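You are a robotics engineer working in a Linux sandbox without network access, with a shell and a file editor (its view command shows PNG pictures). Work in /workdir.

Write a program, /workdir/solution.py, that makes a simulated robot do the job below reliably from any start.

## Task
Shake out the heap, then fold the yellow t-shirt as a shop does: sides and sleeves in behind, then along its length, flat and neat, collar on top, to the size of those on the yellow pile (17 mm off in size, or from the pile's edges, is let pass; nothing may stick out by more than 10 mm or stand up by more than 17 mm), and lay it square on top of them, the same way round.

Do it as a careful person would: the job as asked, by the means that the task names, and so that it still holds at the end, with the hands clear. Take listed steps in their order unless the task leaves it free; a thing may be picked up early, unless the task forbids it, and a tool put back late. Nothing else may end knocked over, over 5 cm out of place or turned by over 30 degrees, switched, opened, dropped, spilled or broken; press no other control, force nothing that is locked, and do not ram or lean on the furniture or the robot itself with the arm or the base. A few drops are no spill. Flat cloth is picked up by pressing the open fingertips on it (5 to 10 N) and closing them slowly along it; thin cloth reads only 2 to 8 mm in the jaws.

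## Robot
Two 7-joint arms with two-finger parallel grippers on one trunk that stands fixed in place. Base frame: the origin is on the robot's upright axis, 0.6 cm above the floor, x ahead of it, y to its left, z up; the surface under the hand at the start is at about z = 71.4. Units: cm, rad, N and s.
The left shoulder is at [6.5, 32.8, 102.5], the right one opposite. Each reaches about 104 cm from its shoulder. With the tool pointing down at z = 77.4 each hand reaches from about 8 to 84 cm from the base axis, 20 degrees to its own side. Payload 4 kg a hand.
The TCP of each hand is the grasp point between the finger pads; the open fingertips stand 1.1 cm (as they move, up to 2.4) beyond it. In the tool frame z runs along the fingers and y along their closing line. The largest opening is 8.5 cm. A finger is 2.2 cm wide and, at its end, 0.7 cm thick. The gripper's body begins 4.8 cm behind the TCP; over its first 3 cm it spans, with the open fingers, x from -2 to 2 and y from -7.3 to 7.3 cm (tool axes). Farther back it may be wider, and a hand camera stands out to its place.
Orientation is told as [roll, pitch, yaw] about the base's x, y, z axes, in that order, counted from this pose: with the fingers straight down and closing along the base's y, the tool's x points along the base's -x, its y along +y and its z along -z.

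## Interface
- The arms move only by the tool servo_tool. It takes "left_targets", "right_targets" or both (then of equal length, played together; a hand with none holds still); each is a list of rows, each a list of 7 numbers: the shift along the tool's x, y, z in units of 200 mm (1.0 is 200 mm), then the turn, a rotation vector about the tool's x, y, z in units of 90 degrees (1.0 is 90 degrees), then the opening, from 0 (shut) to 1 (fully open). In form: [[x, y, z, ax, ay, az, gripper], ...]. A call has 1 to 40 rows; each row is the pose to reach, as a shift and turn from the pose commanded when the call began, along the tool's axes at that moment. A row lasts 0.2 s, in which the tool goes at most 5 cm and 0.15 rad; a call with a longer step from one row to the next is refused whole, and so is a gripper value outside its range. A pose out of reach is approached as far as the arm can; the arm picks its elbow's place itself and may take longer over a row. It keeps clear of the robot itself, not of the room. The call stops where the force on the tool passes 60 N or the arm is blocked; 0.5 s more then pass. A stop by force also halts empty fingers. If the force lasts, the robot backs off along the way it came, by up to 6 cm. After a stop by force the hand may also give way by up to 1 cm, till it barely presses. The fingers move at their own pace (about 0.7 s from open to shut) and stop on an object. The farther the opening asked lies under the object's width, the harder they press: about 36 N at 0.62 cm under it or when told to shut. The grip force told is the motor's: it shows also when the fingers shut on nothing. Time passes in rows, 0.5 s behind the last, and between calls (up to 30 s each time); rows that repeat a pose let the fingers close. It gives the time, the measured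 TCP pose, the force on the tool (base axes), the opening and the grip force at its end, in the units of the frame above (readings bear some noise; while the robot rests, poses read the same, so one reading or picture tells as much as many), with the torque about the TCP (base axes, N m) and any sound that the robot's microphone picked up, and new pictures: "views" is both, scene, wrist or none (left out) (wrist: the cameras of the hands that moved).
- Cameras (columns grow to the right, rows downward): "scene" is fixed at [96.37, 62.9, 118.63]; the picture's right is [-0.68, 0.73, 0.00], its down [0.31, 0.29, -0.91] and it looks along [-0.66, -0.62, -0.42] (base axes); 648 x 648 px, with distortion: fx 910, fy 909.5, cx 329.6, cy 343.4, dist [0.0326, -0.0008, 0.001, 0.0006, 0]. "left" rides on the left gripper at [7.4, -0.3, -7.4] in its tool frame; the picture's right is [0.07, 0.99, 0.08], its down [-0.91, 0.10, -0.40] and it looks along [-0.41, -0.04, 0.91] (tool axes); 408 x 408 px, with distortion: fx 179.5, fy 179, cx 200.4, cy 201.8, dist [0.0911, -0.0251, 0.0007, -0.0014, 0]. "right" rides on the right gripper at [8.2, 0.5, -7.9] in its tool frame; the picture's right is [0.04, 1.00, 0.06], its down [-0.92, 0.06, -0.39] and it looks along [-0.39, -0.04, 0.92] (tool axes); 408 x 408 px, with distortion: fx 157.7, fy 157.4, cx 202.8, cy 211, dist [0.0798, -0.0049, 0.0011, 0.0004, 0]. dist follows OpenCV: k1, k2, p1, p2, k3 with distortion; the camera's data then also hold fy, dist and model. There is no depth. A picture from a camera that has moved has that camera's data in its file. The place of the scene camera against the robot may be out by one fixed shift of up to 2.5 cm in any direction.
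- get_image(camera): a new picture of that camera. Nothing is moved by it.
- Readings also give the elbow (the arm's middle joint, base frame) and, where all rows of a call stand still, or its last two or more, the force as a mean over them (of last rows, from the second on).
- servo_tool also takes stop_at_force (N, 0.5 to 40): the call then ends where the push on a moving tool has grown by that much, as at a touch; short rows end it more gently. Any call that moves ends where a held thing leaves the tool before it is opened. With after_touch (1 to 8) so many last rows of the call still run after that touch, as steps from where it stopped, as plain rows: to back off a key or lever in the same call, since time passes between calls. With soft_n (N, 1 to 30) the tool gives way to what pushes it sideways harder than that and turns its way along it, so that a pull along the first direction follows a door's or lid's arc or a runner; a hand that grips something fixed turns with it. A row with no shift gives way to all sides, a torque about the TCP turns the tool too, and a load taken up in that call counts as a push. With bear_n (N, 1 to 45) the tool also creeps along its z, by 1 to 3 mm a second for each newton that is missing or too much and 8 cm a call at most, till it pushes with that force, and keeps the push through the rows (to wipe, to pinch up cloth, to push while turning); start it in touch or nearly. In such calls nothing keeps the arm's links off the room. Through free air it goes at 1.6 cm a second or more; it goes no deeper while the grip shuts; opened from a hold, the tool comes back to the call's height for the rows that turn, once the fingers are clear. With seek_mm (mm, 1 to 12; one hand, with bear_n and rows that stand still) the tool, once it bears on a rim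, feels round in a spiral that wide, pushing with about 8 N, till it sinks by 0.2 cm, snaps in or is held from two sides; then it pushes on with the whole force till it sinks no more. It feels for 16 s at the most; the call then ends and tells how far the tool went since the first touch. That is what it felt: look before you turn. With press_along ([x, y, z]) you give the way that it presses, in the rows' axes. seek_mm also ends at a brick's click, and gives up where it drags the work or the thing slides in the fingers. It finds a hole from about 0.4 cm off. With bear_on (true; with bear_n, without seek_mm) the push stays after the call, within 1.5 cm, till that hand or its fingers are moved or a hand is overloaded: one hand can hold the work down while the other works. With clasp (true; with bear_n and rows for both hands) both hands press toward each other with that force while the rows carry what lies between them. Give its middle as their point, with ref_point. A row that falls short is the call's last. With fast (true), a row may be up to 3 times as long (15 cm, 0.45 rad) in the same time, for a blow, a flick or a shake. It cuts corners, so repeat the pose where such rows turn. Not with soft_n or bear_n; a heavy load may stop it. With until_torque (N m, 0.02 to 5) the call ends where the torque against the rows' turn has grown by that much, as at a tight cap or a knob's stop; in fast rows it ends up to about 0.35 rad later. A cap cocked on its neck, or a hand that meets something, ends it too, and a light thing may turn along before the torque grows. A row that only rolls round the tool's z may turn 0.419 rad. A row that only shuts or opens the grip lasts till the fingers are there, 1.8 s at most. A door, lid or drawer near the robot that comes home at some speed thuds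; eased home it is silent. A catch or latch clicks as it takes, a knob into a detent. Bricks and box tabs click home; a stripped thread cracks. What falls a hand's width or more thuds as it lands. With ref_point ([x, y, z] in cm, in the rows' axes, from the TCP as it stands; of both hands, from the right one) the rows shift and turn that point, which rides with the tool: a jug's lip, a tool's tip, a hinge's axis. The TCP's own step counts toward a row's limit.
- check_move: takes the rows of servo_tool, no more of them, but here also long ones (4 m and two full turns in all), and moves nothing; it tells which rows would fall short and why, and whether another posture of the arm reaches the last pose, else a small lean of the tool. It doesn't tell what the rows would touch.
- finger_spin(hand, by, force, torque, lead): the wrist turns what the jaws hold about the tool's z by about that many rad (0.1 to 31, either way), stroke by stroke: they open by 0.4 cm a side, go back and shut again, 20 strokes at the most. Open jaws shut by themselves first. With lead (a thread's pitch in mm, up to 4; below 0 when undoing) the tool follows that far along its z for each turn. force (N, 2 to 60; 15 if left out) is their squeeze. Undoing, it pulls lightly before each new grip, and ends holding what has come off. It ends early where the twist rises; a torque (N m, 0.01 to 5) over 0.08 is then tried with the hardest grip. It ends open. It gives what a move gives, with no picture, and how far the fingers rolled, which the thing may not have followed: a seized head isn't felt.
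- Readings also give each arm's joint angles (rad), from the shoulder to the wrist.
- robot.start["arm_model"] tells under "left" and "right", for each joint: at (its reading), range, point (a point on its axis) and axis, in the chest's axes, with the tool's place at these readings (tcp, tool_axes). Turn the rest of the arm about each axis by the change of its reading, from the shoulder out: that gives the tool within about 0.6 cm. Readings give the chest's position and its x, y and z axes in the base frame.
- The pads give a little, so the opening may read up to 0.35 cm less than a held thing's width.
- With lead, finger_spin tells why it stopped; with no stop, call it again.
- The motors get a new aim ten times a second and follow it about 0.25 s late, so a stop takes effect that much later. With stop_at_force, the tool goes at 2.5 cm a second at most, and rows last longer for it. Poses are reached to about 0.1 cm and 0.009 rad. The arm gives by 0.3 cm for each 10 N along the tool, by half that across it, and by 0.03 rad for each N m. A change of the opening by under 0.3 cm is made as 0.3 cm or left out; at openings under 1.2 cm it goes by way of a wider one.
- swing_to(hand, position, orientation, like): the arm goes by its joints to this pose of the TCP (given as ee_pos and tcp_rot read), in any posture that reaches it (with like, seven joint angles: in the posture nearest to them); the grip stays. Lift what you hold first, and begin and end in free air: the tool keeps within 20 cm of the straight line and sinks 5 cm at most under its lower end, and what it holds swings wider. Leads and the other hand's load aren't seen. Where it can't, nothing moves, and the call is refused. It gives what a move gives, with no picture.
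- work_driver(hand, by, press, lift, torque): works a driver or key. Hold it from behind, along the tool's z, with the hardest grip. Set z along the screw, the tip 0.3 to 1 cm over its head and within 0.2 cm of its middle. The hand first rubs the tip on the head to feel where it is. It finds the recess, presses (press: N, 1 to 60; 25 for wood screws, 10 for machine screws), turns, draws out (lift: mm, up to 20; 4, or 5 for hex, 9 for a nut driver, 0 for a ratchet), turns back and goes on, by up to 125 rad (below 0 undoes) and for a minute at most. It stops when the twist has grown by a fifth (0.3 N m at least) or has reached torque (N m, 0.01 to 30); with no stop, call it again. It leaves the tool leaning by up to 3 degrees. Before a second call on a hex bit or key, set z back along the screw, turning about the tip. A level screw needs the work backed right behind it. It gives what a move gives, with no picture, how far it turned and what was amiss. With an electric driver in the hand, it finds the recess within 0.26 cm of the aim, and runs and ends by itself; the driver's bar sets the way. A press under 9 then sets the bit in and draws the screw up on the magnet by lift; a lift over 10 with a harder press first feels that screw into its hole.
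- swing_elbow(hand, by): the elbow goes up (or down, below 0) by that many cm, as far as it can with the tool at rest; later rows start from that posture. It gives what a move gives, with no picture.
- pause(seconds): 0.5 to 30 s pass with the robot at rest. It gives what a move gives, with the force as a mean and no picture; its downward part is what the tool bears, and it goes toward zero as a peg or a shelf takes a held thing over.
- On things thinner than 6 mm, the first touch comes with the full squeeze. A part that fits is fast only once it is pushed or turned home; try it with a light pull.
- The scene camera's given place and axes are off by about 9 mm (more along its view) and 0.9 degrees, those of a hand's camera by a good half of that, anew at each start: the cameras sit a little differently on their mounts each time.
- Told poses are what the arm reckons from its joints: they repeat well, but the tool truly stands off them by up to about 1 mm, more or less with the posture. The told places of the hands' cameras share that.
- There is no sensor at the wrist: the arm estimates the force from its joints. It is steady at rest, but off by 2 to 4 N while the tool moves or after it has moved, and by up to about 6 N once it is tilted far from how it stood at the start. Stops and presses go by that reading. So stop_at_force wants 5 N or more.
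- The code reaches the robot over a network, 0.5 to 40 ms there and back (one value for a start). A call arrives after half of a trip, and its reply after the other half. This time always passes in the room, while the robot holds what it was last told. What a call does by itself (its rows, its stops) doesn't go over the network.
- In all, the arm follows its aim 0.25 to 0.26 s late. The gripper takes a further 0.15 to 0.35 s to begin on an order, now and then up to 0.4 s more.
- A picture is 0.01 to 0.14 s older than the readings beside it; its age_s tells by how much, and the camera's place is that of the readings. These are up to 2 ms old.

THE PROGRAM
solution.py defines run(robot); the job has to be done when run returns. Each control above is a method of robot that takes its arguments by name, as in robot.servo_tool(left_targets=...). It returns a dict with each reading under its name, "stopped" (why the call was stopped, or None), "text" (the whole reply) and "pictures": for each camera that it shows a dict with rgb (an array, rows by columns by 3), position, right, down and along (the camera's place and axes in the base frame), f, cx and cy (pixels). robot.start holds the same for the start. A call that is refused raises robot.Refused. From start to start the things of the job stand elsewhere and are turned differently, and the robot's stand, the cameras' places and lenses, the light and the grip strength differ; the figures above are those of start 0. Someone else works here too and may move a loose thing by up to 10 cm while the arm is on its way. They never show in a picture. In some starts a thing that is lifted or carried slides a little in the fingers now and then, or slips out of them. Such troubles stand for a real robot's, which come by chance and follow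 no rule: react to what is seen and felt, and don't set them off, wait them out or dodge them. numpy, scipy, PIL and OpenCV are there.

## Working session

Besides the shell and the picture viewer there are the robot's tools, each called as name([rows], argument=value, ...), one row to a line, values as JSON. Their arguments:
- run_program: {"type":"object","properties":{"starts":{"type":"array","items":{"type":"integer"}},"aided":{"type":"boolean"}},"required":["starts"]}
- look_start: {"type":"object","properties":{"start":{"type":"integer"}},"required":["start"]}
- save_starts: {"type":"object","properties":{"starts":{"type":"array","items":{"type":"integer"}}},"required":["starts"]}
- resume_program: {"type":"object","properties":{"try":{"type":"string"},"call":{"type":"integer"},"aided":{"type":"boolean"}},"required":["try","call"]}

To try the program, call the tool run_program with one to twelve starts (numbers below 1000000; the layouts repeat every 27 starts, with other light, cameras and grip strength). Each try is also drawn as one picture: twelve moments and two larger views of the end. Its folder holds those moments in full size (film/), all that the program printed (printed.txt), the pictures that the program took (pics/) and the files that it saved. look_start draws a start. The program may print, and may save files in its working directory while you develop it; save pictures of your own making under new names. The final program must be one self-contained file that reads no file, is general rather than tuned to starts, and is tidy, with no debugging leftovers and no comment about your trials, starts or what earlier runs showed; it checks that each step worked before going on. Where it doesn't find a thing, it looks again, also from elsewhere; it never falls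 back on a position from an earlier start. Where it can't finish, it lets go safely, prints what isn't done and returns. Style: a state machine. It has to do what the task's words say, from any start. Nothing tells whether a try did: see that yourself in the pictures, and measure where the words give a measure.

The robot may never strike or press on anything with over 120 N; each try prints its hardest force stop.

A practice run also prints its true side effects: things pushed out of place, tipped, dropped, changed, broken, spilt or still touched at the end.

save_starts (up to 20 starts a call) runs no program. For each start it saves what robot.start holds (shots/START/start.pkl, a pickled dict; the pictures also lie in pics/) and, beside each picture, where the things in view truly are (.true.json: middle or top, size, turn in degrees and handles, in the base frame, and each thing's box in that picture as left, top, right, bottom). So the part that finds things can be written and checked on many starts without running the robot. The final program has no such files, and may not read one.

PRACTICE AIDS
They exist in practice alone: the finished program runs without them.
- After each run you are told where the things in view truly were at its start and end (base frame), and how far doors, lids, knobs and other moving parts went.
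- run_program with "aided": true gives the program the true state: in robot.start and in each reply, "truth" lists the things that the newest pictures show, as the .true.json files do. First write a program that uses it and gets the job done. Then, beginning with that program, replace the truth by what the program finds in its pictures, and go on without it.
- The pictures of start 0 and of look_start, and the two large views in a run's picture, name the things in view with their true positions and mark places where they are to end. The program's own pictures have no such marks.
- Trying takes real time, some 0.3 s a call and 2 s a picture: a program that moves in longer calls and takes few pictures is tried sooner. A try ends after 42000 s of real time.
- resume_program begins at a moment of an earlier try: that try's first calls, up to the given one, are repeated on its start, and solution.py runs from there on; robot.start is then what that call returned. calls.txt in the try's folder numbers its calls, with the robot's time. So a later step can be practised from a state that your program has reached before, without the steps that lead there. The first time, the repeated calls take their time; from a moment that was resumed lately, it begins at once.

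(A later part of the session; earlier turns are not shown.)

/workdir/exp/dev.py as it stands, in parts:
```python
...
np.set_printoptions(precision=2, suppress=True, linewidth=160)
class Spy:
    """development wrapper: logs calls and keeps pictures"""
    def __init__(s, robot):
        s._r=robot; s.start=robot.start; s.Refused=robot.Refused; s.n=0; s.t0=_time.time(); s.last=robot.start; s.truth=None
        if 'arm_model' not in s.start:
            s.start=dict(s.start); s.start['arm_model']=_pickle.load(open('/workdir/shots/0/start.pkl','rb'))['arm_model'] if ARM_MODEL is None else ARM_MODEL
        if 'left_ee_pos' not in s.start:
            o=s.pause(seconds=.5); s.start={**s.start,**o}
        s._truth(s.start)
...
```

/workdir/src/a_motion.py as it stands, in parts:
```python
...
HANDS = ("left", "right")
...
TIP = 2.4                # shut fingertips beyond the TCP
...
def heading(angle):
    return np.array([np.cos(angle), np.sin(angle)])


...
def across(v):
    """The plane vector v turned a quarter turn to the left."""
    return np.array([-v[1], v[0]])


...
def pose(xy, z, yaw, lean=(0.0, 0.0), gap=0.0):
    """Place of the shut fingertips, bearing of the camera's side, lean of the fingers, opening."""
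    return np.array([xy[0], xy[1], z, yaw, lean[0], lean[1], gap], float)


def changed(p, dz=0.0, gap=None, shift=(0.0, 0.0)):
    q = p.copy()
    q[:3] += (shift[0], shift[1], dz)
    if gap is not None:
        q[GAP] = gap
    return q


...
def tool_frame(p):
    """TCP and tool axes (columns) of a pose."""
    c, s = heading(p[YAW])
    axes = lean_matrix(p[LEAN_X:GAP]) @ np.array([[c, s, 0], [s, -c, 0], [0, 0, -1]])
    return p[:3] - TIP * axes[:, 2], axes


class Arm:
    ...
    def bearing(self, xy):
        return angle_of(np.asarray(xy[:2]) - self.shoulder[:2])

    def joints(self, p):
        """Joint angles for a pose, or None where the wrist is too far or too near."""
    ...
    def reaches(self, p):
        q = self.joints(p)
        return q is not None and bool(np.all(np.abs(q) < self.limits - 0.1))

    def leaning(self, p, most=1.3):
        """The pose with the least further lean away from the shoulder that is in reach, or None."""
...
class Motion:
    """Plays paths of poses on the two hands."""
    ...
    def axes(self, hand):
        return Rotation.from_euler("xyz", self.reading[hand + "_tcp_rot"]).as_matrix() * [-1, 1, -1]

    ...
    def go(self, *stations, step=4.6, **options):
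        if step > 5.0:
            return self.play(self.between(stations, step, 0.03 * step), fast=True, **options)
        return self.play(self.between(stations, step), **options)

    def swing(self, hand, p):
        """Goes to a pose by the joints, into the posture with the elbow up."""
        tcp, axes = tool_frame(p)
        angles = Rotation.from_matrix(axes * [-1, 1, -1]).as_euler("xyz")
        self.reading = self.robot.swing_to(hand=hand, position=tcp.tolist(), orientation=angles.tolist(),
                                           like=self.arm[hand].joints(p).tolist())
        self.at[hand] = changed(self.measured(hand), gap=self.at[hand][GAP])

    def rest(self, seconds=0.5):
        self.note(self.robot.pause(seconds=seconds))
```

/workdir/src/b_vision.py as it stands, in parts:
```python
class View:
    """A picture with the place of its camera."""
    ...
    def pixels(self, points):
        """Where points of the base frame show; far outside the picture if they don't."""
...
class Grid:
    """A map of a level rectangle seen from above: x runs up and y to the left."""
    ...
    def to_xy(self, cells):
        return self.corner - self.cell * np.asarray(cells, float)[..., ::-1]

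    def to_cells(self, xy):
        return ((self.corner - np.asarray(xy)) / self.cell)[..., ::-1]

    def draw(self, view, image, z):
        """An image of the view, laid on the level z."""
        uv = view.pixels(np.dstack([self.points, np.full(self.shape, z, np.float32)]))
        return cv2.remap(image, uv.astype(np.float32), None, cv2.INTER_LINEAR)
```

View /workdir/view/a.png

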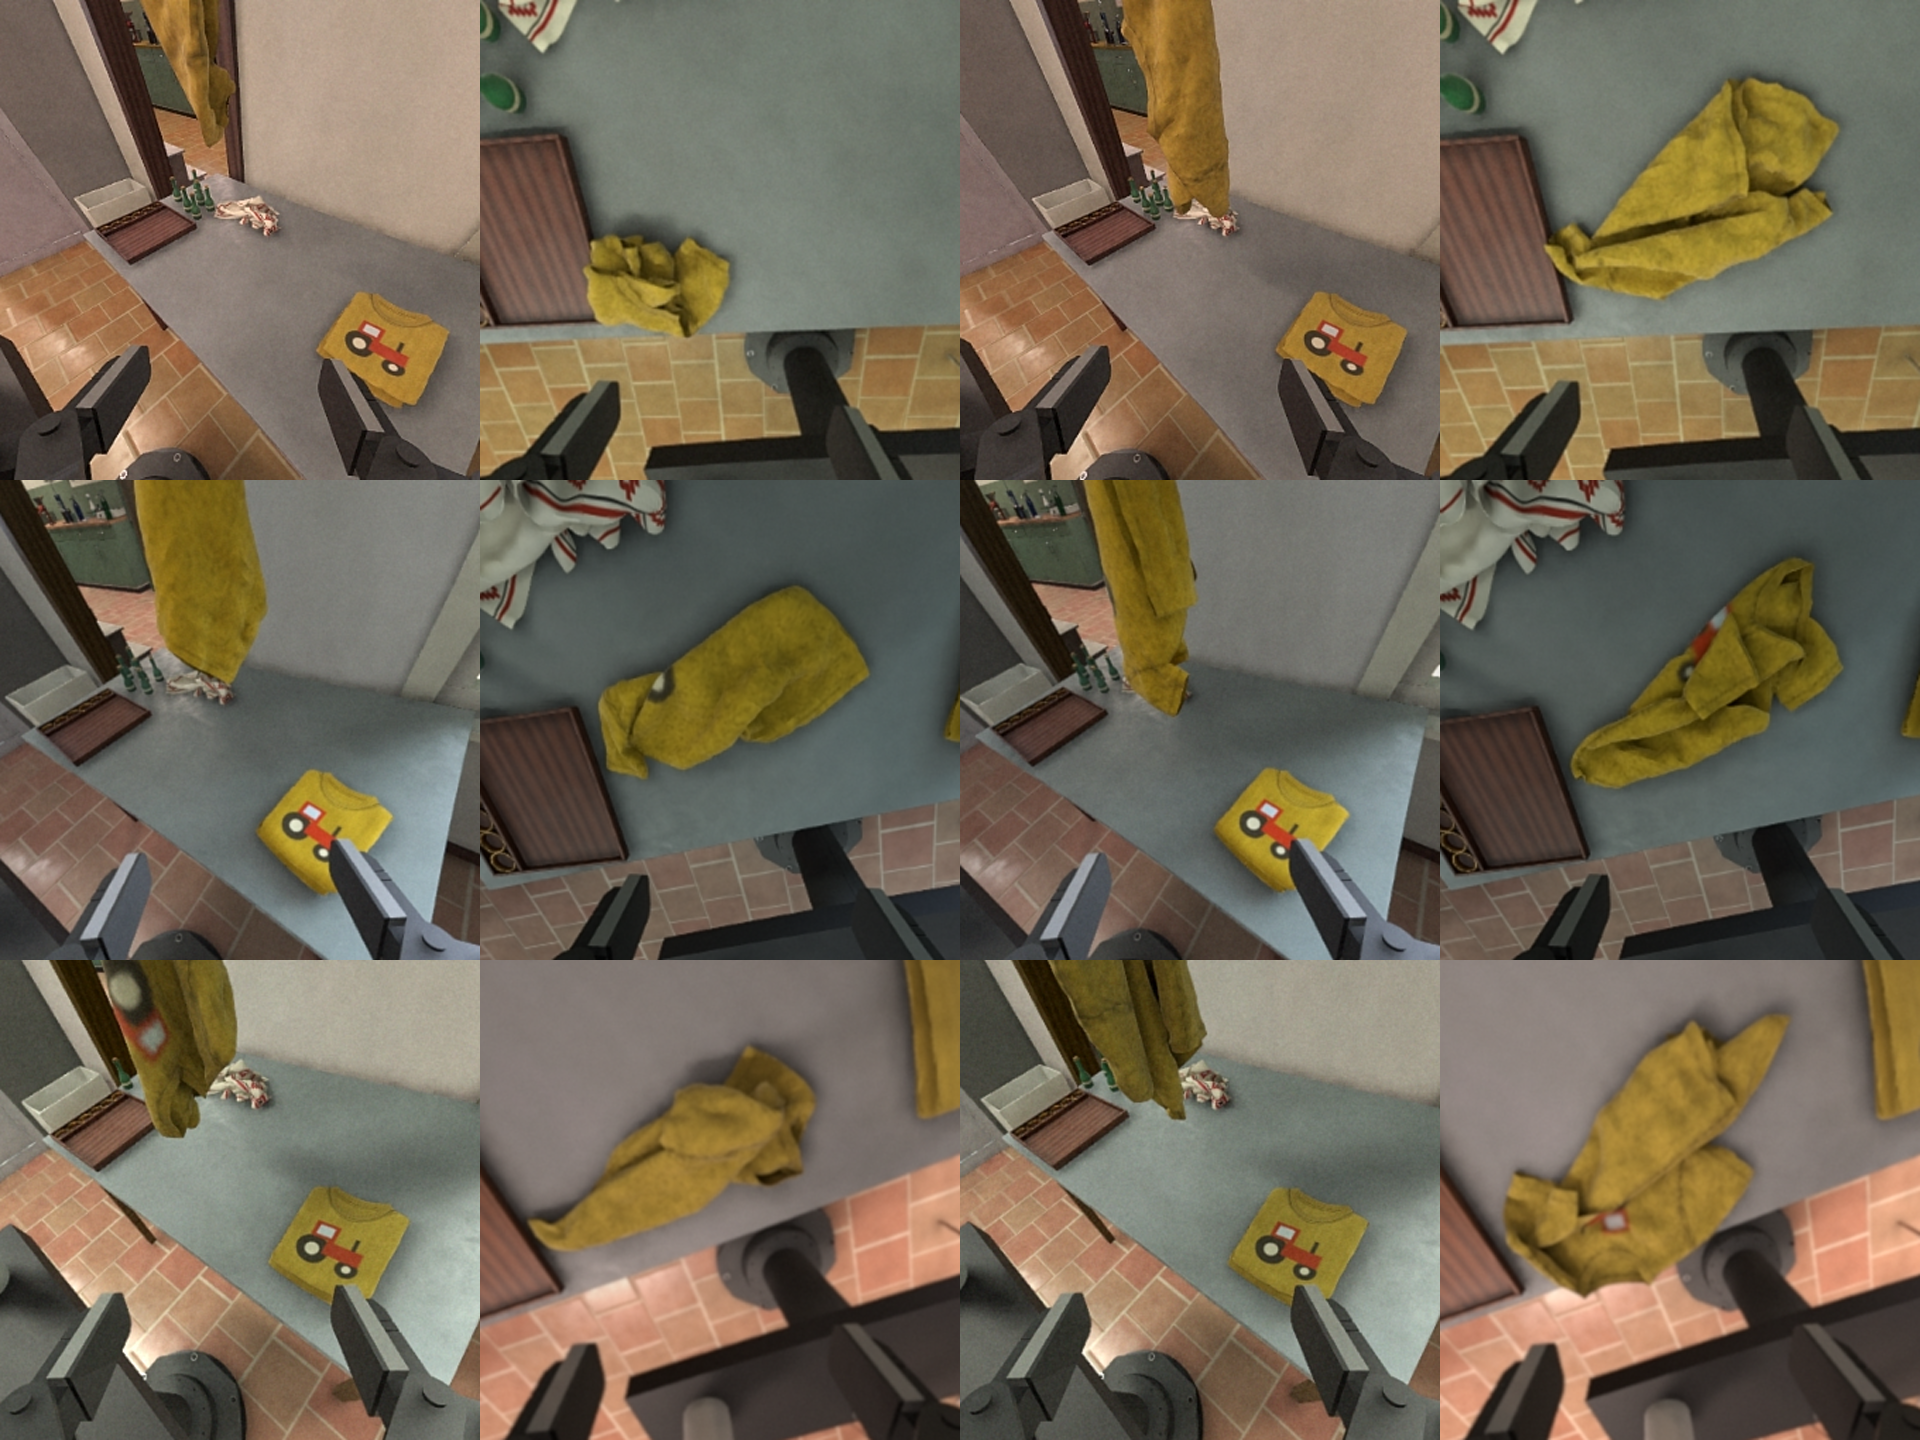

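```bash
cd /workdir; python3 - <<'E'
s=open('exp/dev.py').read()
s=s.replace('class Spy:','''import builtins as _b, traceback as _tb
_LOG=None
def print(*a,**k):
    global _LOG
    if _LOG is None: _LOG=open('log.txt','w')
    k['file']=_LOG; k['flush']=True; _b.print(*a,**k)
class Spy:''')
open('exp/dev.py','w').write(s)
E
cat > exp/e3.py <<'E'

def watching(m,h,T,d,turn,lean=(0,0),off=(0,0)):
    a=m.arm[h]; b=a.bearing(T)
    for extra in np.arange(0,1.3,.05):
        p=pose((0,0),0,b+turn,(extra+lean[0])*heading(b)+lean[1]*across(heading(b)),8.5)
        tcp,R=tool_frame(p)
        p[:3]=T-R@np.array([8+off[0]*d,off[1]*d,d-7.8-TIP])
        if a.reaches(p): return p
def run(robot):
    rb=Spy(robot); m=Motion(rb)
    for k,s in(('left',1),('right',-1)):
        p=m.arm[k].leaning(pose((40,s*30),112,0,(.15,0),gap=8.5))
        m.go({k:changed(m.at[k],0)})
    order=sorted(HANDS,key=lambda h:-abs(m.at[h][1]))
    for k in order:
        m.swing(k,m.arm[k].leaning(pose((42,30 if k=='left' else -30),112,0,(.15,0),gap=8.5)))
    T=None
    for k in HANDS:
        o=rb.get_image(camera=k)
        for t in o['truth']:
            if t['name'].startswith('folded') and (T is None or t['centre'][2]>T[2]): T=np.array(t['centre'])
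    if T is None: T=np.array([66,-10,75.])
    T=T+[0,0,1]
    for h in HANDS:
        home=m.at[h].copy()
        for d,turn,lean,off in((40,0,(0,0),(0,0)),(28,0,(0,0),(0,0)),(34,1.2,(0,0),(0,.4)),(28,2.4,(0,0),(0,0)),(42,2.4,(0,0),(.2,-.3)),(34,-1.2,(0,0),(0,-.4)),(28,-2.4,(0,0),(0,0)),(42,-2.4,(0,0),(.2,.3))):
            p=watching(m,h,T,d,turn,lean,off)
            print(h,p, None if p is None else m.arm[h].joints(p))
            if p is None: continue
            m.go({h:p},step=9); m.rest(); rb.get_image(camera=h); print(m.reading[h+'_joint angles'])
        m.go({h:home},step=9)
    c=np.array(rb.truth['centre'])
    for h in HANDS:
        home=m.at[h].copy()
        m.go({h:watching(m,h,c,48,0)},step=9); m.rest(); rb.get_image(camera=h)
        m.go({h:home},step=9)
E
cat src/a_motion.py src/b_vision.py exp/dev.py exp/e3.py > solution.py
```

```text
(no output)
```

run_program(starts=[0,2,3,4,5,8,11,12,18,20,21,23], aided=true)

```text
start 0: the program ran to its end; ended at 87 s after 64 calls; force stops 0; side effects: none; picture: runs/005_start0/film.png
truly, at the start (base frame, cm): yellow t-shirt middle [66.7, 17.1, 74.7], its own corners (two of the hem, then the upper outer ends) [[68.9, 20.1, 71.5], [69.6, 15.3, 71.6], [66.9, 10.8, 71.5], [59.6, 23.9, 71.5]], the middle of its top edge [66.5, 12.3, 74.8], 19% lying open; folded yellow t-shirt middle [71.9, -29.6, 74.5], turned -91.0 degrees; folded yellow t-shirt middle [72.0, -29.0, 72.4], turned -94.0 degrees
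truly, at the end (base frame, cm): yellow t-shirt middle [66.7, 17.1, 74.7], its own corners (two of the hem, then the upper outer ends) [[68.9, 20.1, 71.5], [69.6, 15.3, 71.6], [66.9, 10.8, 71.5], [59.6, 23.9, 71.5]], the middle of its top edge [66.5, 12.3, 74.8], 19% lying open

start 2: the program ran to its end; ended at 88 s after 64 calls; force stops 0; side effects: none; picture: runs/005_start2/film.png
truly, at the start (base frame, cm): yellow t-shirt middle [54.2, 41.7, 75.6], its own corners (two of the hem, then the upper outer ends) [[51.4, 39.6, 72.9], [51.6, 42.4, 73.3], [50.5, 52.4, 73.8], [62.4, 38.9, 72.9]], the middle of its top edge [54.8, 44.7, 78.8], 19% lying open; welcome tray middle [43.5, 76.7, 74.0], turned -74.0 degrees
truly, at the end (base frame, cm): yellow t-shirt middle [54.2, 41.7, 75.6], its own corners (two of the hem, then the upper outer ends) [[51.4, 39.6, 72.9], [51.6, 42.4, 73.3], [50.5, 52.4, 73.8], [62.4, 38.9, 72.9]], the middle of its top edge [54.8, 44.7, 78.8], 19% lying open

start 3: the program ran to its end; ended at 87 s after 64 calls; force stops 0; side effects: none; picture: runs/005_start3/film.png
truly, at the start (base frame, cm): yellow t-shirt middle [62.3, 23.3, 75.6], its own corners (two of the hem, then the upper outer ends) [[64.6, 28.0, 72.8], [65.9, 23.0, 72.9], [63.0, 16.7, 72.7], [55.6, 27.5, 72.7]], the middle of its top edge [62.1, 17.9, 75.4], 19% lying open; welcome tray middle [59.4, 63.2, 73.8], turned -89.0 degrees; folded yellow t-shirt middle [61.0, -15.4, 75.8], turned -59.0 degrees; brandy flask middle [78.7, 53.4, 77.5], turned -83.0 degrees; folded yellow t-shirt middle [60.6, -15.6, 73.6], turned -62.0 degrees
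truly, at the end (base frame, cm): yellow t-shirt middle [62.3, 23.3, 75.6], its own corners (two of the hem, then the upper outer ends) [[64.6, 28.0, 72.8], [65.9, 23.0, 72.9], [63.0, 16.7, 72.7], [55.6, 27.5, 72.7]], the middle of its top edge [62.1, 17.9, 75.4], 19% lying open

start 4: the program ran to its end; ended at 83 s after 64 calls; force stops 0; side effects: none; picture: runs/005_start4/film.png
truly, at the start (base frame, cm): yellow t-shirt middle [63.8, 26.1, 75.9], its own corners (two of the hem, then the upper outer ends) [[68.8, 27.6, 72.8], [67.6, 30.0, 72.8], [58.3, 21.4, 72.8], [73.1, 25.8, 72.8]], the middle of its top edge [65.1, 25.4, 72.9], 19% lying open; folded yellow t-shirt middle [61.5, -5.5, 75.8], turned -55.0 degrees; folded yellow t-shirt middle [61.1, -5.7, 73.7], turned -58.0 degrees; welcome tray middle [53.1, 69.0, 73.9], turned -84.0 degrees
truly, at the end (base frame, cm): yellow t-shirt middle [63.8, 26.1, 75.9], its own corners (two of the hem, then the upper outer ends) [[68.8, 27.6, 72.8], [67.6, 30.0, 72.8], [58.3, 21.4, 72.8], [73.1, 25.8, 72.8]], the middle of its top edge [65.1, 25.4, 72.9], 19% lying open

start 5: the program ran to its end; ended at 84 s after 64 calls; force stops 0; side effects: none; picture: runs/005_start5/film.png
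truly, at the start (base frame, cm): yellow t-shirt middle [70.7, -23.9, 75.7], its own corners (two of the hem, then the upper outer ends) [[65.6, -23.6, 72.7], [70.1, -21.1, 75.4], [71.0, -34.3, 72.7], [66.8, -17.8, 72.7]], the middle of its top edge [77.7, -30.6, 73.1], 18% lying open; folded yellow t-shirt middle [43.8, -45.8, 75.7], turned -95.0 degrees; folded yellow t-shirt middle [43.4, -45.6, 73.6], turned -98.0 degrees
truly, at the end (base frame, cm): yellow t-shirt middle [70.7, -23.9, 75.7], its own corners (two of the hem, then the upper outer ends) [[65.6, -23.6, 72.7], [70.1, -21.1, 75.4], [71.0, -34.3, 72.7], [66.8, -17.8, 72.7]], the middle of its top edge [77.7, -30.6, 73.1], 18% lying open; folded yellow t-shirt middle [43.8, -45.8, 75.7], turned -95.0 degrees; folded yellow t-shirt middle [43.4, -45.6, 73.6], turned -98.0 degrees

start 8: the program ran to its end; ended at 80 s after 64 calls; force stops 0; side effects: none; picture: runs/005_start8/film.png
truly, at the start (base frame, cm): yellow t-shirt middle [59.7, 27.9, 73.4], its own corners (two of the hem, then the upper outer ends) [[58.2, 37.4, 71.4], [60.9, 33.4, 72.8], [48.8, 34.3, 72.9], [69.1, 21.1, 71.3]], the middle of its top edge [53.9, 35.4, 71.3], 25% lying open; welcome tray middle [55.3, 67.8, 72.4], turned -84.0 degrees; brandy flask middle [75.2, 59.6, 76.1], turned -86.0 degrees; folded yellow t-shirt middle [66.6, -4.4, 74.3], turned -108.0 degrees
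truly, at the end (base frame, cm): yellow t-shirt middle [59.7, 27.9, 73.4], its own corners (two of the hem, then the upper outer ends) [[58.2, 37.4, 71.4], [60.9, 33.4, 72.8], [48.8, 34.3, 72.9], [69.1, 21.1, 71.3]], the middle of its top edge [53.9, 35.4, 71.3], 25% lying open

start 11: the program ran to its end; ended at 81 s after 64 calls; force stops 0; side effects: none; picture: runs/005_start11/film.png
truly, at the start (base frame, cm): yellow t-shirt middle [59.0, 11.1, 75.3], its own corners (two of the hem, then the upper outer ends) [[60.7, 22.1, 72.5], [59.0, 16.3, 72.5], [61.4, 3.5, 72.5], [49.3, 13.2, 72.5]], the middle of its top edge [61.9, 4.1, 74.1], 22% lying open; folded yellow t-shirt middle [67.0, -21.1, 75.5], turned -94.0 degrees; folded yellow t-shirt middle [66.9, -21.1, 73.3], turned -96.0 degrees; welcome tray middle [58.0, 54.4, 73.5], turned -86.0 degrees
truly, at the end (base frame, cm): yellow t-shirt middle [59.0, 11.1, 75.3], its own corners (two of the hem, then the upper outer ends) [[60.7, 22.1, 72.5], [59.0, 16.3, 72.5], [61.4, 3.5, 72.5], [49.3, 13.2, 72.5]], the middle of its top edge [61.9, 4.1, 74.1], 22% lying open

start 12: the program ran to its end; ended at 82 s after 64 calls; force stops 0; side effects: none; picture: runs/005_start12/film.png
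truly, at the start (base frame, cm): yellow t-shirt middle [58.4, 43.4, 74.6], its own corners (two of the hem, then the upper outer ends) [[54.9, 47.9, 72.3], [54.7, 51.7, 72.3], [63.3, 50.0, 75.4], [63.1, 47.0, 72.2]], the middle of its top edge [61.0, 39.9, 77.7], 22% lying open; welcome tray middle [47.6, 75.7, 73.3], turned -78.0 degrees; brandy flask middle [68.4, 70.6, 77.0], turned -46.0 degrees; brandy flask middle [66.1, 81.3, 77.0], turned -78.0 degrees
truly, at the end (base frame, cm): yellow t-shirt middle [58.4, 43.4, 74.6], its own corners (two of the hem, then the upper outer ends) [[54.9, 47.9, 72.3], [54.7, 51.7, 72.3], [63.3, 50.0, 75.4], [63.1, 47.0, 72.2]], the middle of its top edge [61.0, 39.9, 77.7], 22% lying open

start 18: the program ran to its end; ended at 80 s after 64 calls; force stops 0; side effects: none; picture: runs/005_start18/film.png
truly, at the start (base frame, cm): yellow t-shirt middle [55.5, 39.9, 75.6], its own corners (two of the hem, then the upper outer ends) [[48.4, 39.8, 74.2], [51.5, 38.5, 72.8], [60.0, 29.1, 72.8], [49.0, 39.1, 72.8]], the middle of its top edge [59.1, 38.4, 73.1], 20% lying open; folded yellow t-shirt middle [63.6, -1.1, 75.8], turned -66.0 degrees; folded yellow t-shirt middle [63.3, -0.2, 73.7], turned -68.0 degrees
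truly, at the end (base frame, cm): yellow t-shirt middle [55.5, 39.9, 75.6], its own corners (two of the hem, then the upper outer ends) [[48.4, 39.8, 74.2], [51.5, 38.5, 72.8], [60.0, 29.1, 72.8], [49.0, 39.1, 72.8]], the middle of its top edge [59.1, 38.4, 73.1], 20% lying open

start 20: the program ran to its end; ended at 78 s after 64 calls; force stops 0; side effects: none; picture: runs/005_start20/film.png
truly, at the start (base frame, cm): yellow t-shirt middle [56.5, 42.8, 74.6], its own corners (two of the hem, then the upper outer ends) [[46.8, 41.7, 72.3], [48.9, 47.0, 72.9], [53.9, 48.9, 72.2], [61.7, 33.8, 72.2]], the middle of its top edge [59.0, 46.3, 72.9], 24% lying open; welcome tray middle [42.8, 77.1, 73.3], turned -76.0 degrees; brandy flask middle [67.3, 75.9, 77.0], turned -130.0 degrees; folded yellow t-shirt middle [70.1, 4.8, 75.3], turned -98.0 degrees; folded yellow t-shirt middle [69.7, 5.5, 73.1], turned -101.0 degrees; embroidered towel middle [80.6, 59.5, 74.6], its own corners [[74.6, 60.4, 72.2], [83.3, 49.7, 72.2], [90.4, 55.9, 72.2], [68.2, 69.2, 72.4]], 20% lying open; brandy flask middle [64.3, 84.0, 77.0], turned -133.0 degrees; brandy flask middle [74.3, 80.0, 77.0], turned -63.0 degrees
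truly, at the end (base frame, cm): yellow t-shirt middle [56.5, 42.8, 74.6], its own corners (two of the hem, then the upper outer ends) [[46.8, 41.7, 72.3], [48.9, 47.0, 72.9], [53.9, 48.9, 72.2], [61.7, 33.8, 72.2]], the middle of its top edge [59.0, 46.3, 72.9], 24% lying open

start 21: the program ran to its end; ended at 81 s after 64 calls; force stops 0; side effects: none; picture: runs/005_start21/film.png
truly, at the start (base frame, cm): yellow t-shirt middle [64.5, 31.1, 74.9], its own corners (two of the hem, then the upper outer ends) [[67.8, 33.0, 71.8], [65.5, 38.1, 71.7], [59.3, 30.9, 71.7], [68.7, 23.2, 72.3]], the middle of its top edge [67.8, 23.2, 71.9], 18% lying open; welcome tray middle [47.6, 74.2, 72.8], turned -78.0 degrees; brandy flask middle [67.9, 69.3, 76.5], turned -106.0 degrees
truly, at the end (base frame, cm): yellow t-shirt middle [64.5, 31.1, 74.9], its own corners (two of the hem, then the upper outer ends) [[67.8, 33.0, 71.8], [65.5, 38.1, 71.7], [59.3, 30.9, 71.7], [68.7, 23.2, 72.3]], the middle of its top edge [67.8, 23.2, 71.9], 18% lying open

start 23: the program ran to its end; ended at 80 s after 64 calls; force stops 0; side effects: none; picture: runs/005_start23/film.png
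truly, at the start (base frame, cm): yellow t-shirt middle [61.5, 16.7, 75.1], its own corners (two of the hem, then the upper outer ends) [[63.0, 23.8, 72.0], [63.0, 20.3, 72.0], [60.5, 15.1, 72.0], [51.9, 21.6, 72.0]], the middle of its top edge [64.2, 10.3, 72.0], 20% lying open; folded yellow t-shirt middle [55.0, -28.4, 75.0], turned -100.0 degrees; folded yellow t-shirt middle [54.9, -28.1, 72.9], turned -102.0 degrees
truly, at the end (base frame, cm): yellow t-shirt middle [61.5, 16.7, 75.1], its own corners (two of the hem, then the upper outer ends) [[63.0, 23.8, 72.0], [63.0, 20.3, 72.0], [60.5, 15.1, 72.0], [51.9, 21.6, 72.0]], the middle of its top edge [64.2, 10.3, 72.0], 20% lying open; folded yellow t-shirt middle [55.0, -28.4, 75.0], turned -100.0 degrees; folded yellow t-shirt middle [54.9, -28.1, 72.9], turned -102.0 degrees
```

```bash
cd /workdir; tail -qn2 runs/005*/log.txt | grep real | cut -c1-100; grep -h -e reach -e REFUSED -e stopped -e clear runs/005*/log.txt | cut -c1-330 | head -20; grep -v -e '#' -e truth runs/005_start0/log.txt | cut -c1-150
```

```text
   #64 servo_tool r5 {'fast': True} t=87.4 real=78 | r [41.74, -29.87, 114.43] F[0.3, 1.5, 0.2] o=8.
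   #64 servo_tool r5 {'fast': True} t=81.4 real=67 | r [41.6, -30.17, 114.43] F[-0.5, -0.6, 2.9] o=8
   #64 servo_tool r7 {'fast': True} t=81.8 real=73 | r [38.59, -28.26, 116.77] F[-0.9, -0.4, -0.2] o
   #64 servo_tool r7 {'fast': True} t=80.4 real=72 | r [41.81, -29.86, 114.42] F[0.6, 0.6, -0.7] o=8
   #64 servo_tool r7 {'fast': True} t=87.8 real=70 | r [40.31, -28.73, 115.83] F[-2.2, 0.2, -0.2] o=
   #64 servo_tool r7 {'fast': True} t=78.1 real=64 | r [40.13, -28.7, 115.74] F[0.4, -1.6, 0.1] o=8.
   #64 servo_tool r6 {'fast': True} t=81.0 real=67 | r [41.62, -30.12, 114.46] F[1.6, -0.3, 0.6] o=8
   #64 servo_tool r5 {'fast': True} t=79.5 real=64 | r [41.75, -29.9, 114.31] F[-0.1, 0.6, -0.4] o=8
   #64 servo_tool r5 {'fast': True} t=87.3 real=76 | r [41.68, -29.98, 114.34] F[-1.1, 0.1, -0.3] o=
   #64 servo_tool r6 {'fast': True} t=83.3 real=66 | r [41.72, -29.92, 114.42] F[-0.5, -0.2, 1.3] o=
   #64 servo_tool r4 {'fast': True} t=84.1 real=74 | r [41.45, -43.17, 116.76] F[0.6, 0.4, 0.9] o=8.
   #64 servo_tool r6 {'fast': True} t=79.7 real=70 | r [41.56, -30.07, 114.41] F[1.1, 0.9, 0.6] o=8.
   #16 servo_tool l6 {'fast': True} t=26.6 real=21 | l [45.26, -21.03, 101.23] F[-1.4, -0.3, 0.4] o=8.5 left hand out of reach, approached as far as the arm can: row 2 (row 2: the arm would meet the other arm; short by 1.4 cm and 0.105 rad)
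   #7 servo_tool l8 {'fast': True} t=19.7 real=16 | l [39.26, -26.28, 106.52] F[0.1, -1.1, 0.2] o=8.52 left hand out of reach, approached as far as the arm can: row 8 (row 8: the arm would meet the other arm; short by 3.4 cm and 0.052 rad) stops so far: 1 stopped in row 8 (right hand): the arm was blocked (hand on the other arm)
   #10 servo_tool l2 {'fast': True} t=22.2 real=18 | l [41.2, -32.7, 102.08] F[1.9, 0.8, -1.4] o=8.52 stops so far: 2 stopped in row 2 (left hand): the arm was blocked (hand on the other arm); the commanded pose is now the measured one
   #19 servo_tool l3 {'fast': True} t=30.6 real=28 | l [39.33, -42.14, 104.55] F[1.1, -0.7, 0.1] o=8.52 stops so far: 3 stopped in row 3 (left hand): the arm was blocked (hand on the other arm); the commanded pose is now the measured one
   #28 servo_tool l3 {'fast': True} t=41.3 real=38 | l [44.41, -39.82, 104.87] F[-0.7, 0.4, -0.5] o=8.52 stops so far: 4 stopped in row 3 (left hand): the arm was blocked (hand on the other arm); the commanded pose is now the measured one
left [ 57.11  -3.63 104.85  -0.62   0.08  -0.06   8.5 ] [ 0.62  0.74  0.    0.69  0.    1.61 -0.  ]
[0.552, 0.756, -0.216, 0.675, 0.159, 1.625, -0.063]
left [59.5  -5.34 93.8  -0.62  0.    0.    8.5 ] [ 0.62  0.96  0.    0.6   0.    1.58 -0.  ]
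[0.569, 0.963, -0.195, 0.607, 0.164, 1.581, -0.058]
left [51.87 -2.98 99.8   0.58  0.    0.    8.5 ] [ 0.67  0.69  0.    0.93  0.    1.52 -1.24]
[0.981, 0.764, 0.784, 0.946, -0.51, 1.602, -0.951]
left [ 63.92 -15.16  94.71   1.78   0.2   -0.15   8.5 ] [ 0.7   1.01  0.    0.48  0.02  1.39 -2.48]
[0.892, 1.07, 0.925, 0.51, -0.819, 1.489, -2.262]
left [ 65.73 -12.   113.88   1.78   0.45  -0.32   8.5 ] [ 0.65  0.69  0.    0.65  0.02  1.26 -2.43]
[0.948, 0.771, 0.988, 0.663, -0.792, 1.375, -2.154]
left [54.81  1.13 99.8  -1.82  0.    0.    8.5 ] [0.58 0.69 0.   0.93 0.   1.52 1.24]
[0.387, 0.74, -0.469, 0.916, 0.314, 1.546, 1.066]
left [70.21 -6.37 94.71 -3.02  0.2  -0.15  8.5 ] [ 0.54  1.01  0.    0.48 -0.02  1.39  2.48]
[0.398, 1.098, -0.806, 0.452, 0.737, 1.47, 2.3]
left [ 67.81  -9.1  113.88  -3.02   0.45  -0.32   8.5 ] [ 0.59  0.69  0.    0.65 -0.02  1.26  2.43]
[0.356, 0.787, -0.838, 0.623, 0.695, 1.335, 2.201]
right [ 58.53 -12.86 105.8    0.37   0.     0.     8.5 ] [ 0.37  0.63  0.    0.85 -0.    1.66 -0.  ]
[0.316, 0.642, -0.119, 0.841, 0.075, 1.665, -0.042]
right [ 58.53 -12.86  93.8    0.37   0.     0.     8.5 ] [ 0.37  0.67  0.    1.18 -0.    1.3   0.  ]
[0.304, 0.672, -0.119, 1.173, 0.08, 1.304, -0.056]
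right [ 52.36 -17.94  99.8    1.57   0.     0.     8.5 ] [ 0.31  0.45  0.    1.36 -0.    1.34  1.25]
[-0.239, 0.641, -1.016, 1.337, 0.534, 1.447, 0.822]
right [ 72.61 -13.25  94.07   2.77   0.05   0.02   8.5 ] [ 0.29  1.06  0.    0.38 -0.    1.66  2.48]
[0.154, 1.15, -1.019, 0.363, 0.929, 1.737, 2.299]
right [ 72.8   -9.31 113.31   2.77   0.37   0.14   8.5 ] [ 0.34  0.73  0.    0.5  -0.01  1.5   2.43]
[0.122, 0.862, -1.096, 0.478, 0.929, 1.614, 2.194]
right [ 50.55 -13.22  99.8   -0.83   0.     0.     8.5 ] [ 0.42  0.45  0.    1.36 -0.    1.34 -1.25]
[1.0, 0.581, 1.016, 1.384, -0.485, 1.443, -0.834]
right [68.74 -3.16 94.07 -2.03  0.05  0.02  8.5 ] [ 0.45  1.06  0.    0.38  0.    1.66 -2.48]
[0.62, 1.108, 1.045, 0.421, -0.922, 1.745, -2.279]
right [ 71.52  -5.97 113.31  -2.03   0.37   0.14   8.5 ] [ 0.4   0.73  0.    0.5   0.01  1.5  -2.43]
[0.66, 0.822, 1.141, 0.529, -0.922, 1.632, -2.189]
```

```bash
cd /workdir; grep -l blocked runs/005*/log.txt; python3 - <<'E'
import pickle,cv2,numpy as np,glob
ims=[]
for s in (0,2,3,4,5,8,11,12,18,20,21,23):
    for n,c in((5,'left'),(6,'right')):
        im=pickle.load(open(f'/workdir/runs/005_start{s}/c{n:03d}.pkl','rb'))['pictures'][c]['rgb'][...,::-1]
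        im=cv2.resize(im[:300],None,fx=.8,fy=.8,interpolation=cv2.INTER_AREA); cv2.putText(im,str(s),(3,15),0,.6,(255,255,255),2)
        ims.append(im)
cv2.imwrite('/workdir/view/a.png',np.vstack([np.hstack(ims[i:i+6]) for i in range(0,24,6)]))
E
```

```text
runs/005_start5/log.txt
```

View /workdir/view/a.png

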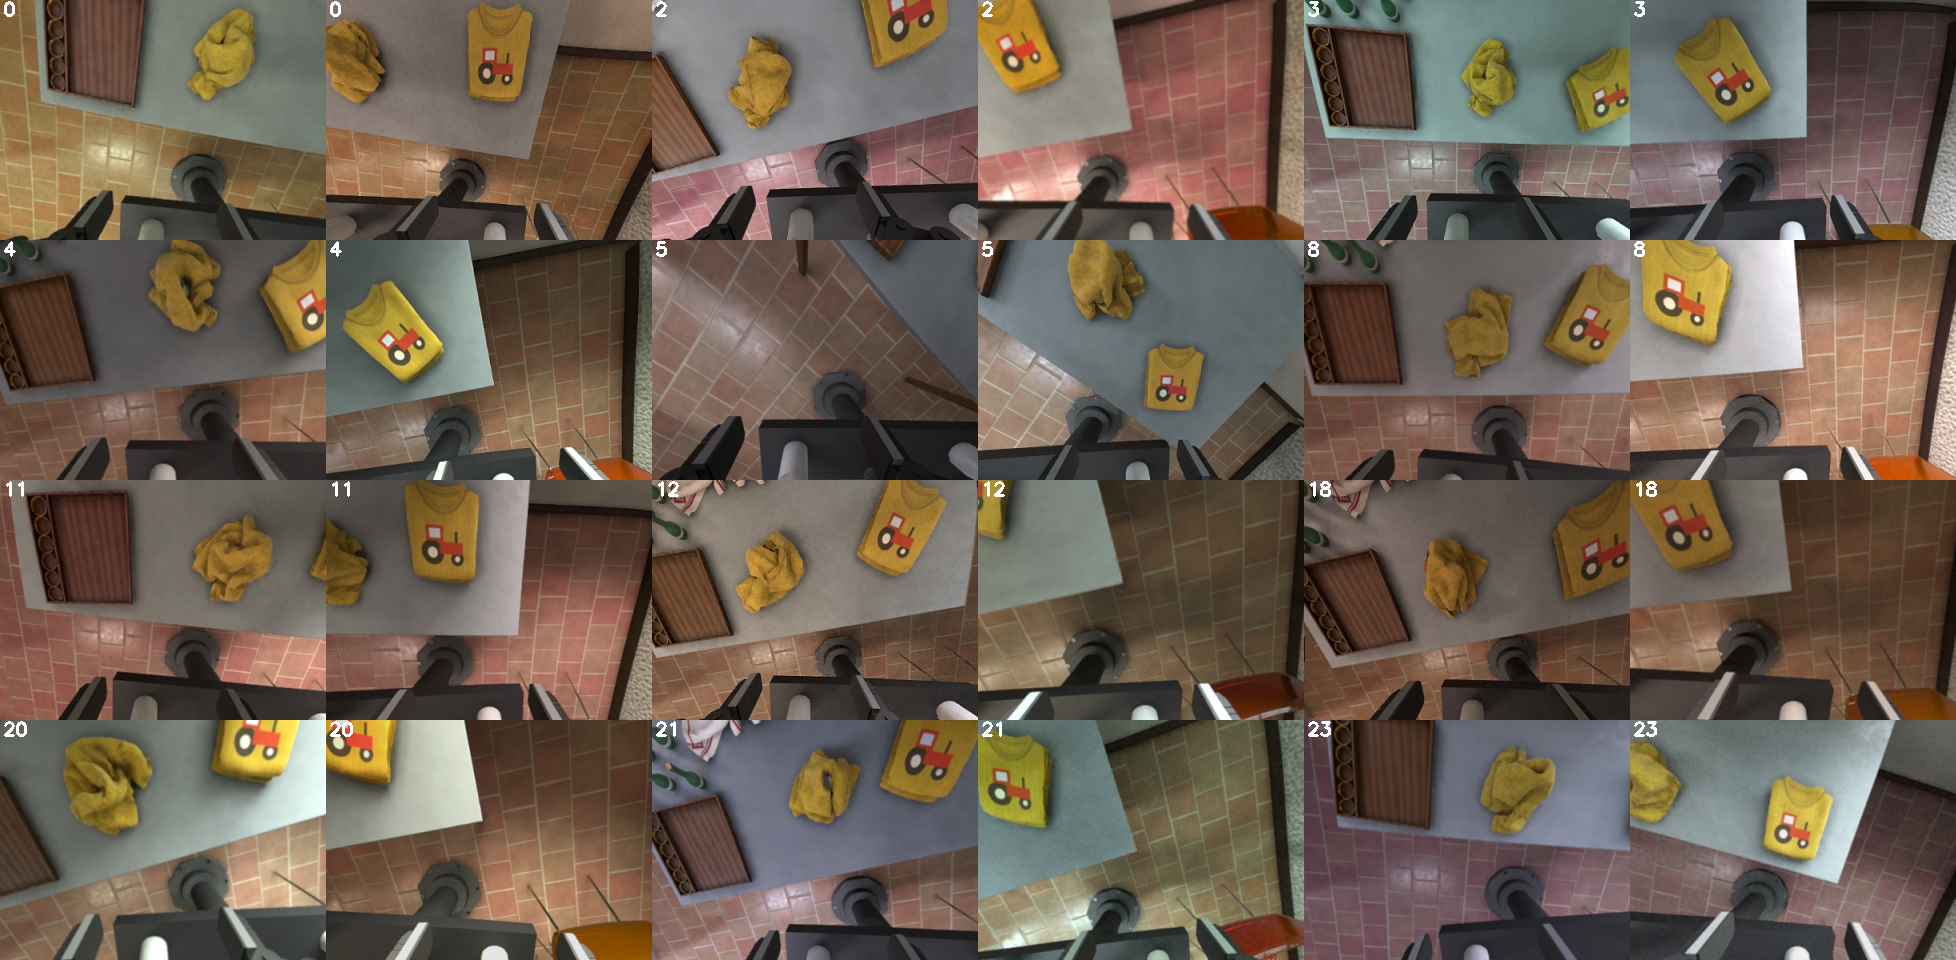

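```bash
cd /workdir; cat > tools/common.py <<'E'
import pickle,glob,sys,os,numpy as np,cv2,time
np.set_printoptions(precision=2,suppress=True,linewidth=170)
for f in sorted(glob.glob('/workdir/src/[a-y]_*.py')): exec(compile(open(f).read(),f,'exec'))
def load(run):
    out=[]
    for f in sorted(glob.glob(f'/workdir/runs/{run}/c*.pkl')):
        d=pickle.load(open(f,'rb')); d['n']=int(os.path.basename(f)[1:-4]); out.append(d)
    return out
def sheet(ims,cols,name='a'):
    ims=list(ims); H=max(i.shape[0] for i in ims); W=max(i.shape[1] for i in ims)
    M=np.zeros((-(-len(ims)//cols)*H,cols*W,3),np.uint8)
    for k,i in enumerate(ims): M[k//cols*H:k//cols*H+i.shape[0],k%cols*W:k%cols*W+i.shape[1]]=i
    cv2.imwrite(f'/workdir/view/{name}.png',M[...,::-1])
def label(im,t,y=14,s=.45):
    im=np.ascontiguousarray(im); cv2.putText(im,str(t),(3,y),0,s,(0,0,0),3); cv2.putText(im,str(t),(3,y),0,s,(255,255,255),1); return im
E
cat > tools/t_ba.py <<'E'
exec(open('/workdir/tools/common.py').read())
def spots(v,c,z):
    G=Grid(c,(40,40),.15); im=G.draw(v,v.rgb,z).astype('f4'); r,g,b=im[...,0],im[...,1],im[...,2]
    y=((g-b)/(g+8)>.42)&(g>.58*r)&(r>.85*g)&(r>35)
    lab,n=ndimage.label(cv2.morphologyEx(y.astype('u1'),cv2.MORPH_OPEN,np.ones((3,3))))
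    for k in range(1,n+1):
        m=lab==k
        if m.sum()*.0225<200: continue
        inner=ndimage.binary_fill_holes(m)&~m
        if inner.sum()*.0225<30: continue
        lo=np.median(b[m]); hi=np.percentile(b[inner],95)
        w=inner&(b>(lo+hi)/2+.1*(hi-lo))
        n2,l2,st,ce=cv2.connectedComponentsWithStats(w.astype('u1'))
        a=st[1:,4]*.0225; ok=np.where(a>.4)[0]
        if len(ok)!=3: continue
        P=G.to_xy(ce[1:][ok]); opp=[np.linalg.norm(P[(i+1)%3]-P[(i+2)%3]) for i in range(3)]
        P=P[np.argsort(opp)]
        return v.pixels(np.c_[P,[z]*3]),P,a[ok][np.argsort(opp)]
def fixed(v,c):
    import copy
    w=copy.copy(v); w.position=v.position+v.axes@c[:3]; w.axes=v.axes@cv2.Rodrigues(c[3:])[0]; return w
ims=[]
for s in (0,2,3,4,5,8,11,12,18,20,21,23):
    D=load(f'005_start{s}')
    T=max([t for d in D for t in d['truth'] if t['name'].startswith('folded')],key=lambda t:t['centre'][2])
    obs=[]
    for d in D:
        for h,p in d['pictures'].items():
            v=View(p); o=spots(v,T['centre'],76)
            if o: obs.append((HANDS.index(h),v,*o))
    def res(x):
        P=np.c_[x[12:18].reshape(3,2),[x[18]]*3]
        return np.concatenate([(fixed(v,x[6*k:6*k+6]).pixels(P)-uv).ravel()/.4 for k,v,uv,_,_ in obs]+[x[:12]/np.tile([.4]*3+[.008]*3,2)])
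    x0=np.r_[np.zeros(12),np.median([o[3] for o in obs],0).ravel(),76]
    r=optimize.least_squares(res,x0,loss='soft_l1'); x=r.x
    sd=np.sqrt(np.diag(np.linalg.inv(r.jac.T@r.jac)))
    up=heading(np.radians(T['yaw']+90)); P=x[12:18].reshape(3,2)-T['centre'][:2]
    print(s,len(obs),'rms %.2f -> %.2f'%(res(x0)[:-12].std()*.4,r.fun[:-12].std()*.4),x[:3],np.degrees(x[3:6]),x[6:9],np.degrees(x[9:12]),'dz %.2f'%(x[18]-T['foot_top_z'][1]),np.c_[P@up,P@across(up)].ravel())
    k,v,*_=min([o for o in obs if o[0]==1],key=lambda o:np.linalg.norm(o[1].position-T['centre'])); v=fixed(v,x[6*k:6*k+6])
    G=Grid((0,0),(32,26),.08); G.points=(np.array(T['centre'][:2])+G.points[...,:1]*up+G.points[...,1:]*across(up)).astype('f4')
    im=G.draw(v,v.rgb,x[18]); a,b=G.to_cells([[11.45,9.45],[-11.45,-9.45]]).round().astype(int); cv2.rectangle(im,tuple(a),tuple(b),(0,0,255),1); ims.append(label(im,s))
print(sd, obs[3][4])
sheet(ims,6)
E
python3 tools/t_ba.py
```

```text
0 11 rms 2.78 -> 0.14 [ 0.14 -0.13 -0.91] [0.06 0.07 0.19] [-0.02  0.65  0.23] [-0.64  0.22  0.22] dz -0.59 [-6.23 -3.64 -0.61  2.38 -5.1   3.01]
2 13 rms 2.41 -> 0.13 [-0.19  0.13 -0.38] [ 0.56 -0.   -0.3 ] [-0.49  0.28  0.21] [-0.16  0.46  0.65] dz -0.65 [-6.1  -3.51 -0.49  2.45 -4.98  3.13]
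3 13 rms 1.89 -> 0.13 [-0.13 -0.1  -0.23] [-0.53 -0.36  0.57] [ 0.1  -0.14 -1.01] [-0.16  0.04  0.36] dz -0.30 [-6.09 -3.59 -0.48  2.38 -4.96  3.04]
4 12 rms 2.90 -> 0.08 [0.01 0.11 0.07] [-0.24  0.75 -0.67] [-0.67 -0.17 -0.64] [-0.33 -0.4   0.16] dz -0.46 [-6.08 -3.6  -0.5   2.35 -4.99  3.03]
5 15 rms 2.87 -> 0.14 [-0.28 -0.01 -0.01] [-0.05  0.02 -0.31] [ 0.18 -0.04 -1.84] [-0.45  0.47  0.26] dz -0.45 [-6.13 -3.57 -0.49  2.4  -4.98  3.05]
8 17 rms 3.14 -> 0.12 [0.56 0.12 0.27] [0.52 0.45 0.5 ] [0.03 0.31 0.07] [-0.09  0.46  0.34] dz -0.70 [-6.08 -3.65 -0.47  2.31 -4.98  2.99]
11 13 rms 3.24 -> 0.14 [-0.63 -0.41  0.1 ] [0.09 0.22 0.44] [0.61 0.24 0.77] [-0.18 -0.01 -0.16] dz -0.97 [-6.11 -3.79 -0.51  2.25 -5.04  2.89]
12 11 rms 2.85 -> 0.09 [ 0.21  0.24 -1.05] [-0.52  0.07  0.3 ] [ 0.12 -0.15  1.12] [ 0.39 -0.01 -0.43] dz -0.63 [-6.08 -3.59 -0.5   2.39 -5.01  3.06]
18 11 rms 2.80 -> 0.18 [-0.09  0.06  1.26] [-0.25  0.04 -0.04] [-0.74  0.06 -0.22] [0.12 0.21 0.03] dz -0.56 [-6.12 -3.67 -0.55  2.35 -5.05  2.98]
20 9 rms 1.74 -> 0.10 [-0.03  0.11 -0.52] [-0.06  0.34  0.26] [-0.09 -0.26 -0.18] [0.13 0.17 0.11] dz -0.56 [-6.15 -3.65 -0.55  2.28 -5.04  2.98]
21 14 rms 1.75 -> 0.14 [-0.04 -0.15  0.43] [ 0.11 -0.26 -0.06] [-0.08  0.42 -0.25] [ 0.24 -0.14 -0.11] dz -0.65 [-6.13 -3.65 -0.54  2.3  -5.02  2.98]
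23 16 rms 3.24 -> 0.32 [-0.31 -0.71 -0.62] [-0.12  0.04  0.04] [-0.33  0.63  0.08] [ 0.18 -0.07 -0.01] dz -0.82 [-6.05 -3.67 -0.48  2.34 -4.98  2.99]
[0.13 0.12 0.09 0.   0.   0.   0.08 0.07 0.12 0.   0.   0.   0.02 0.03 0.03 0.02 0.02 0.02 0.11] [1.51 5.49 4.79]
```

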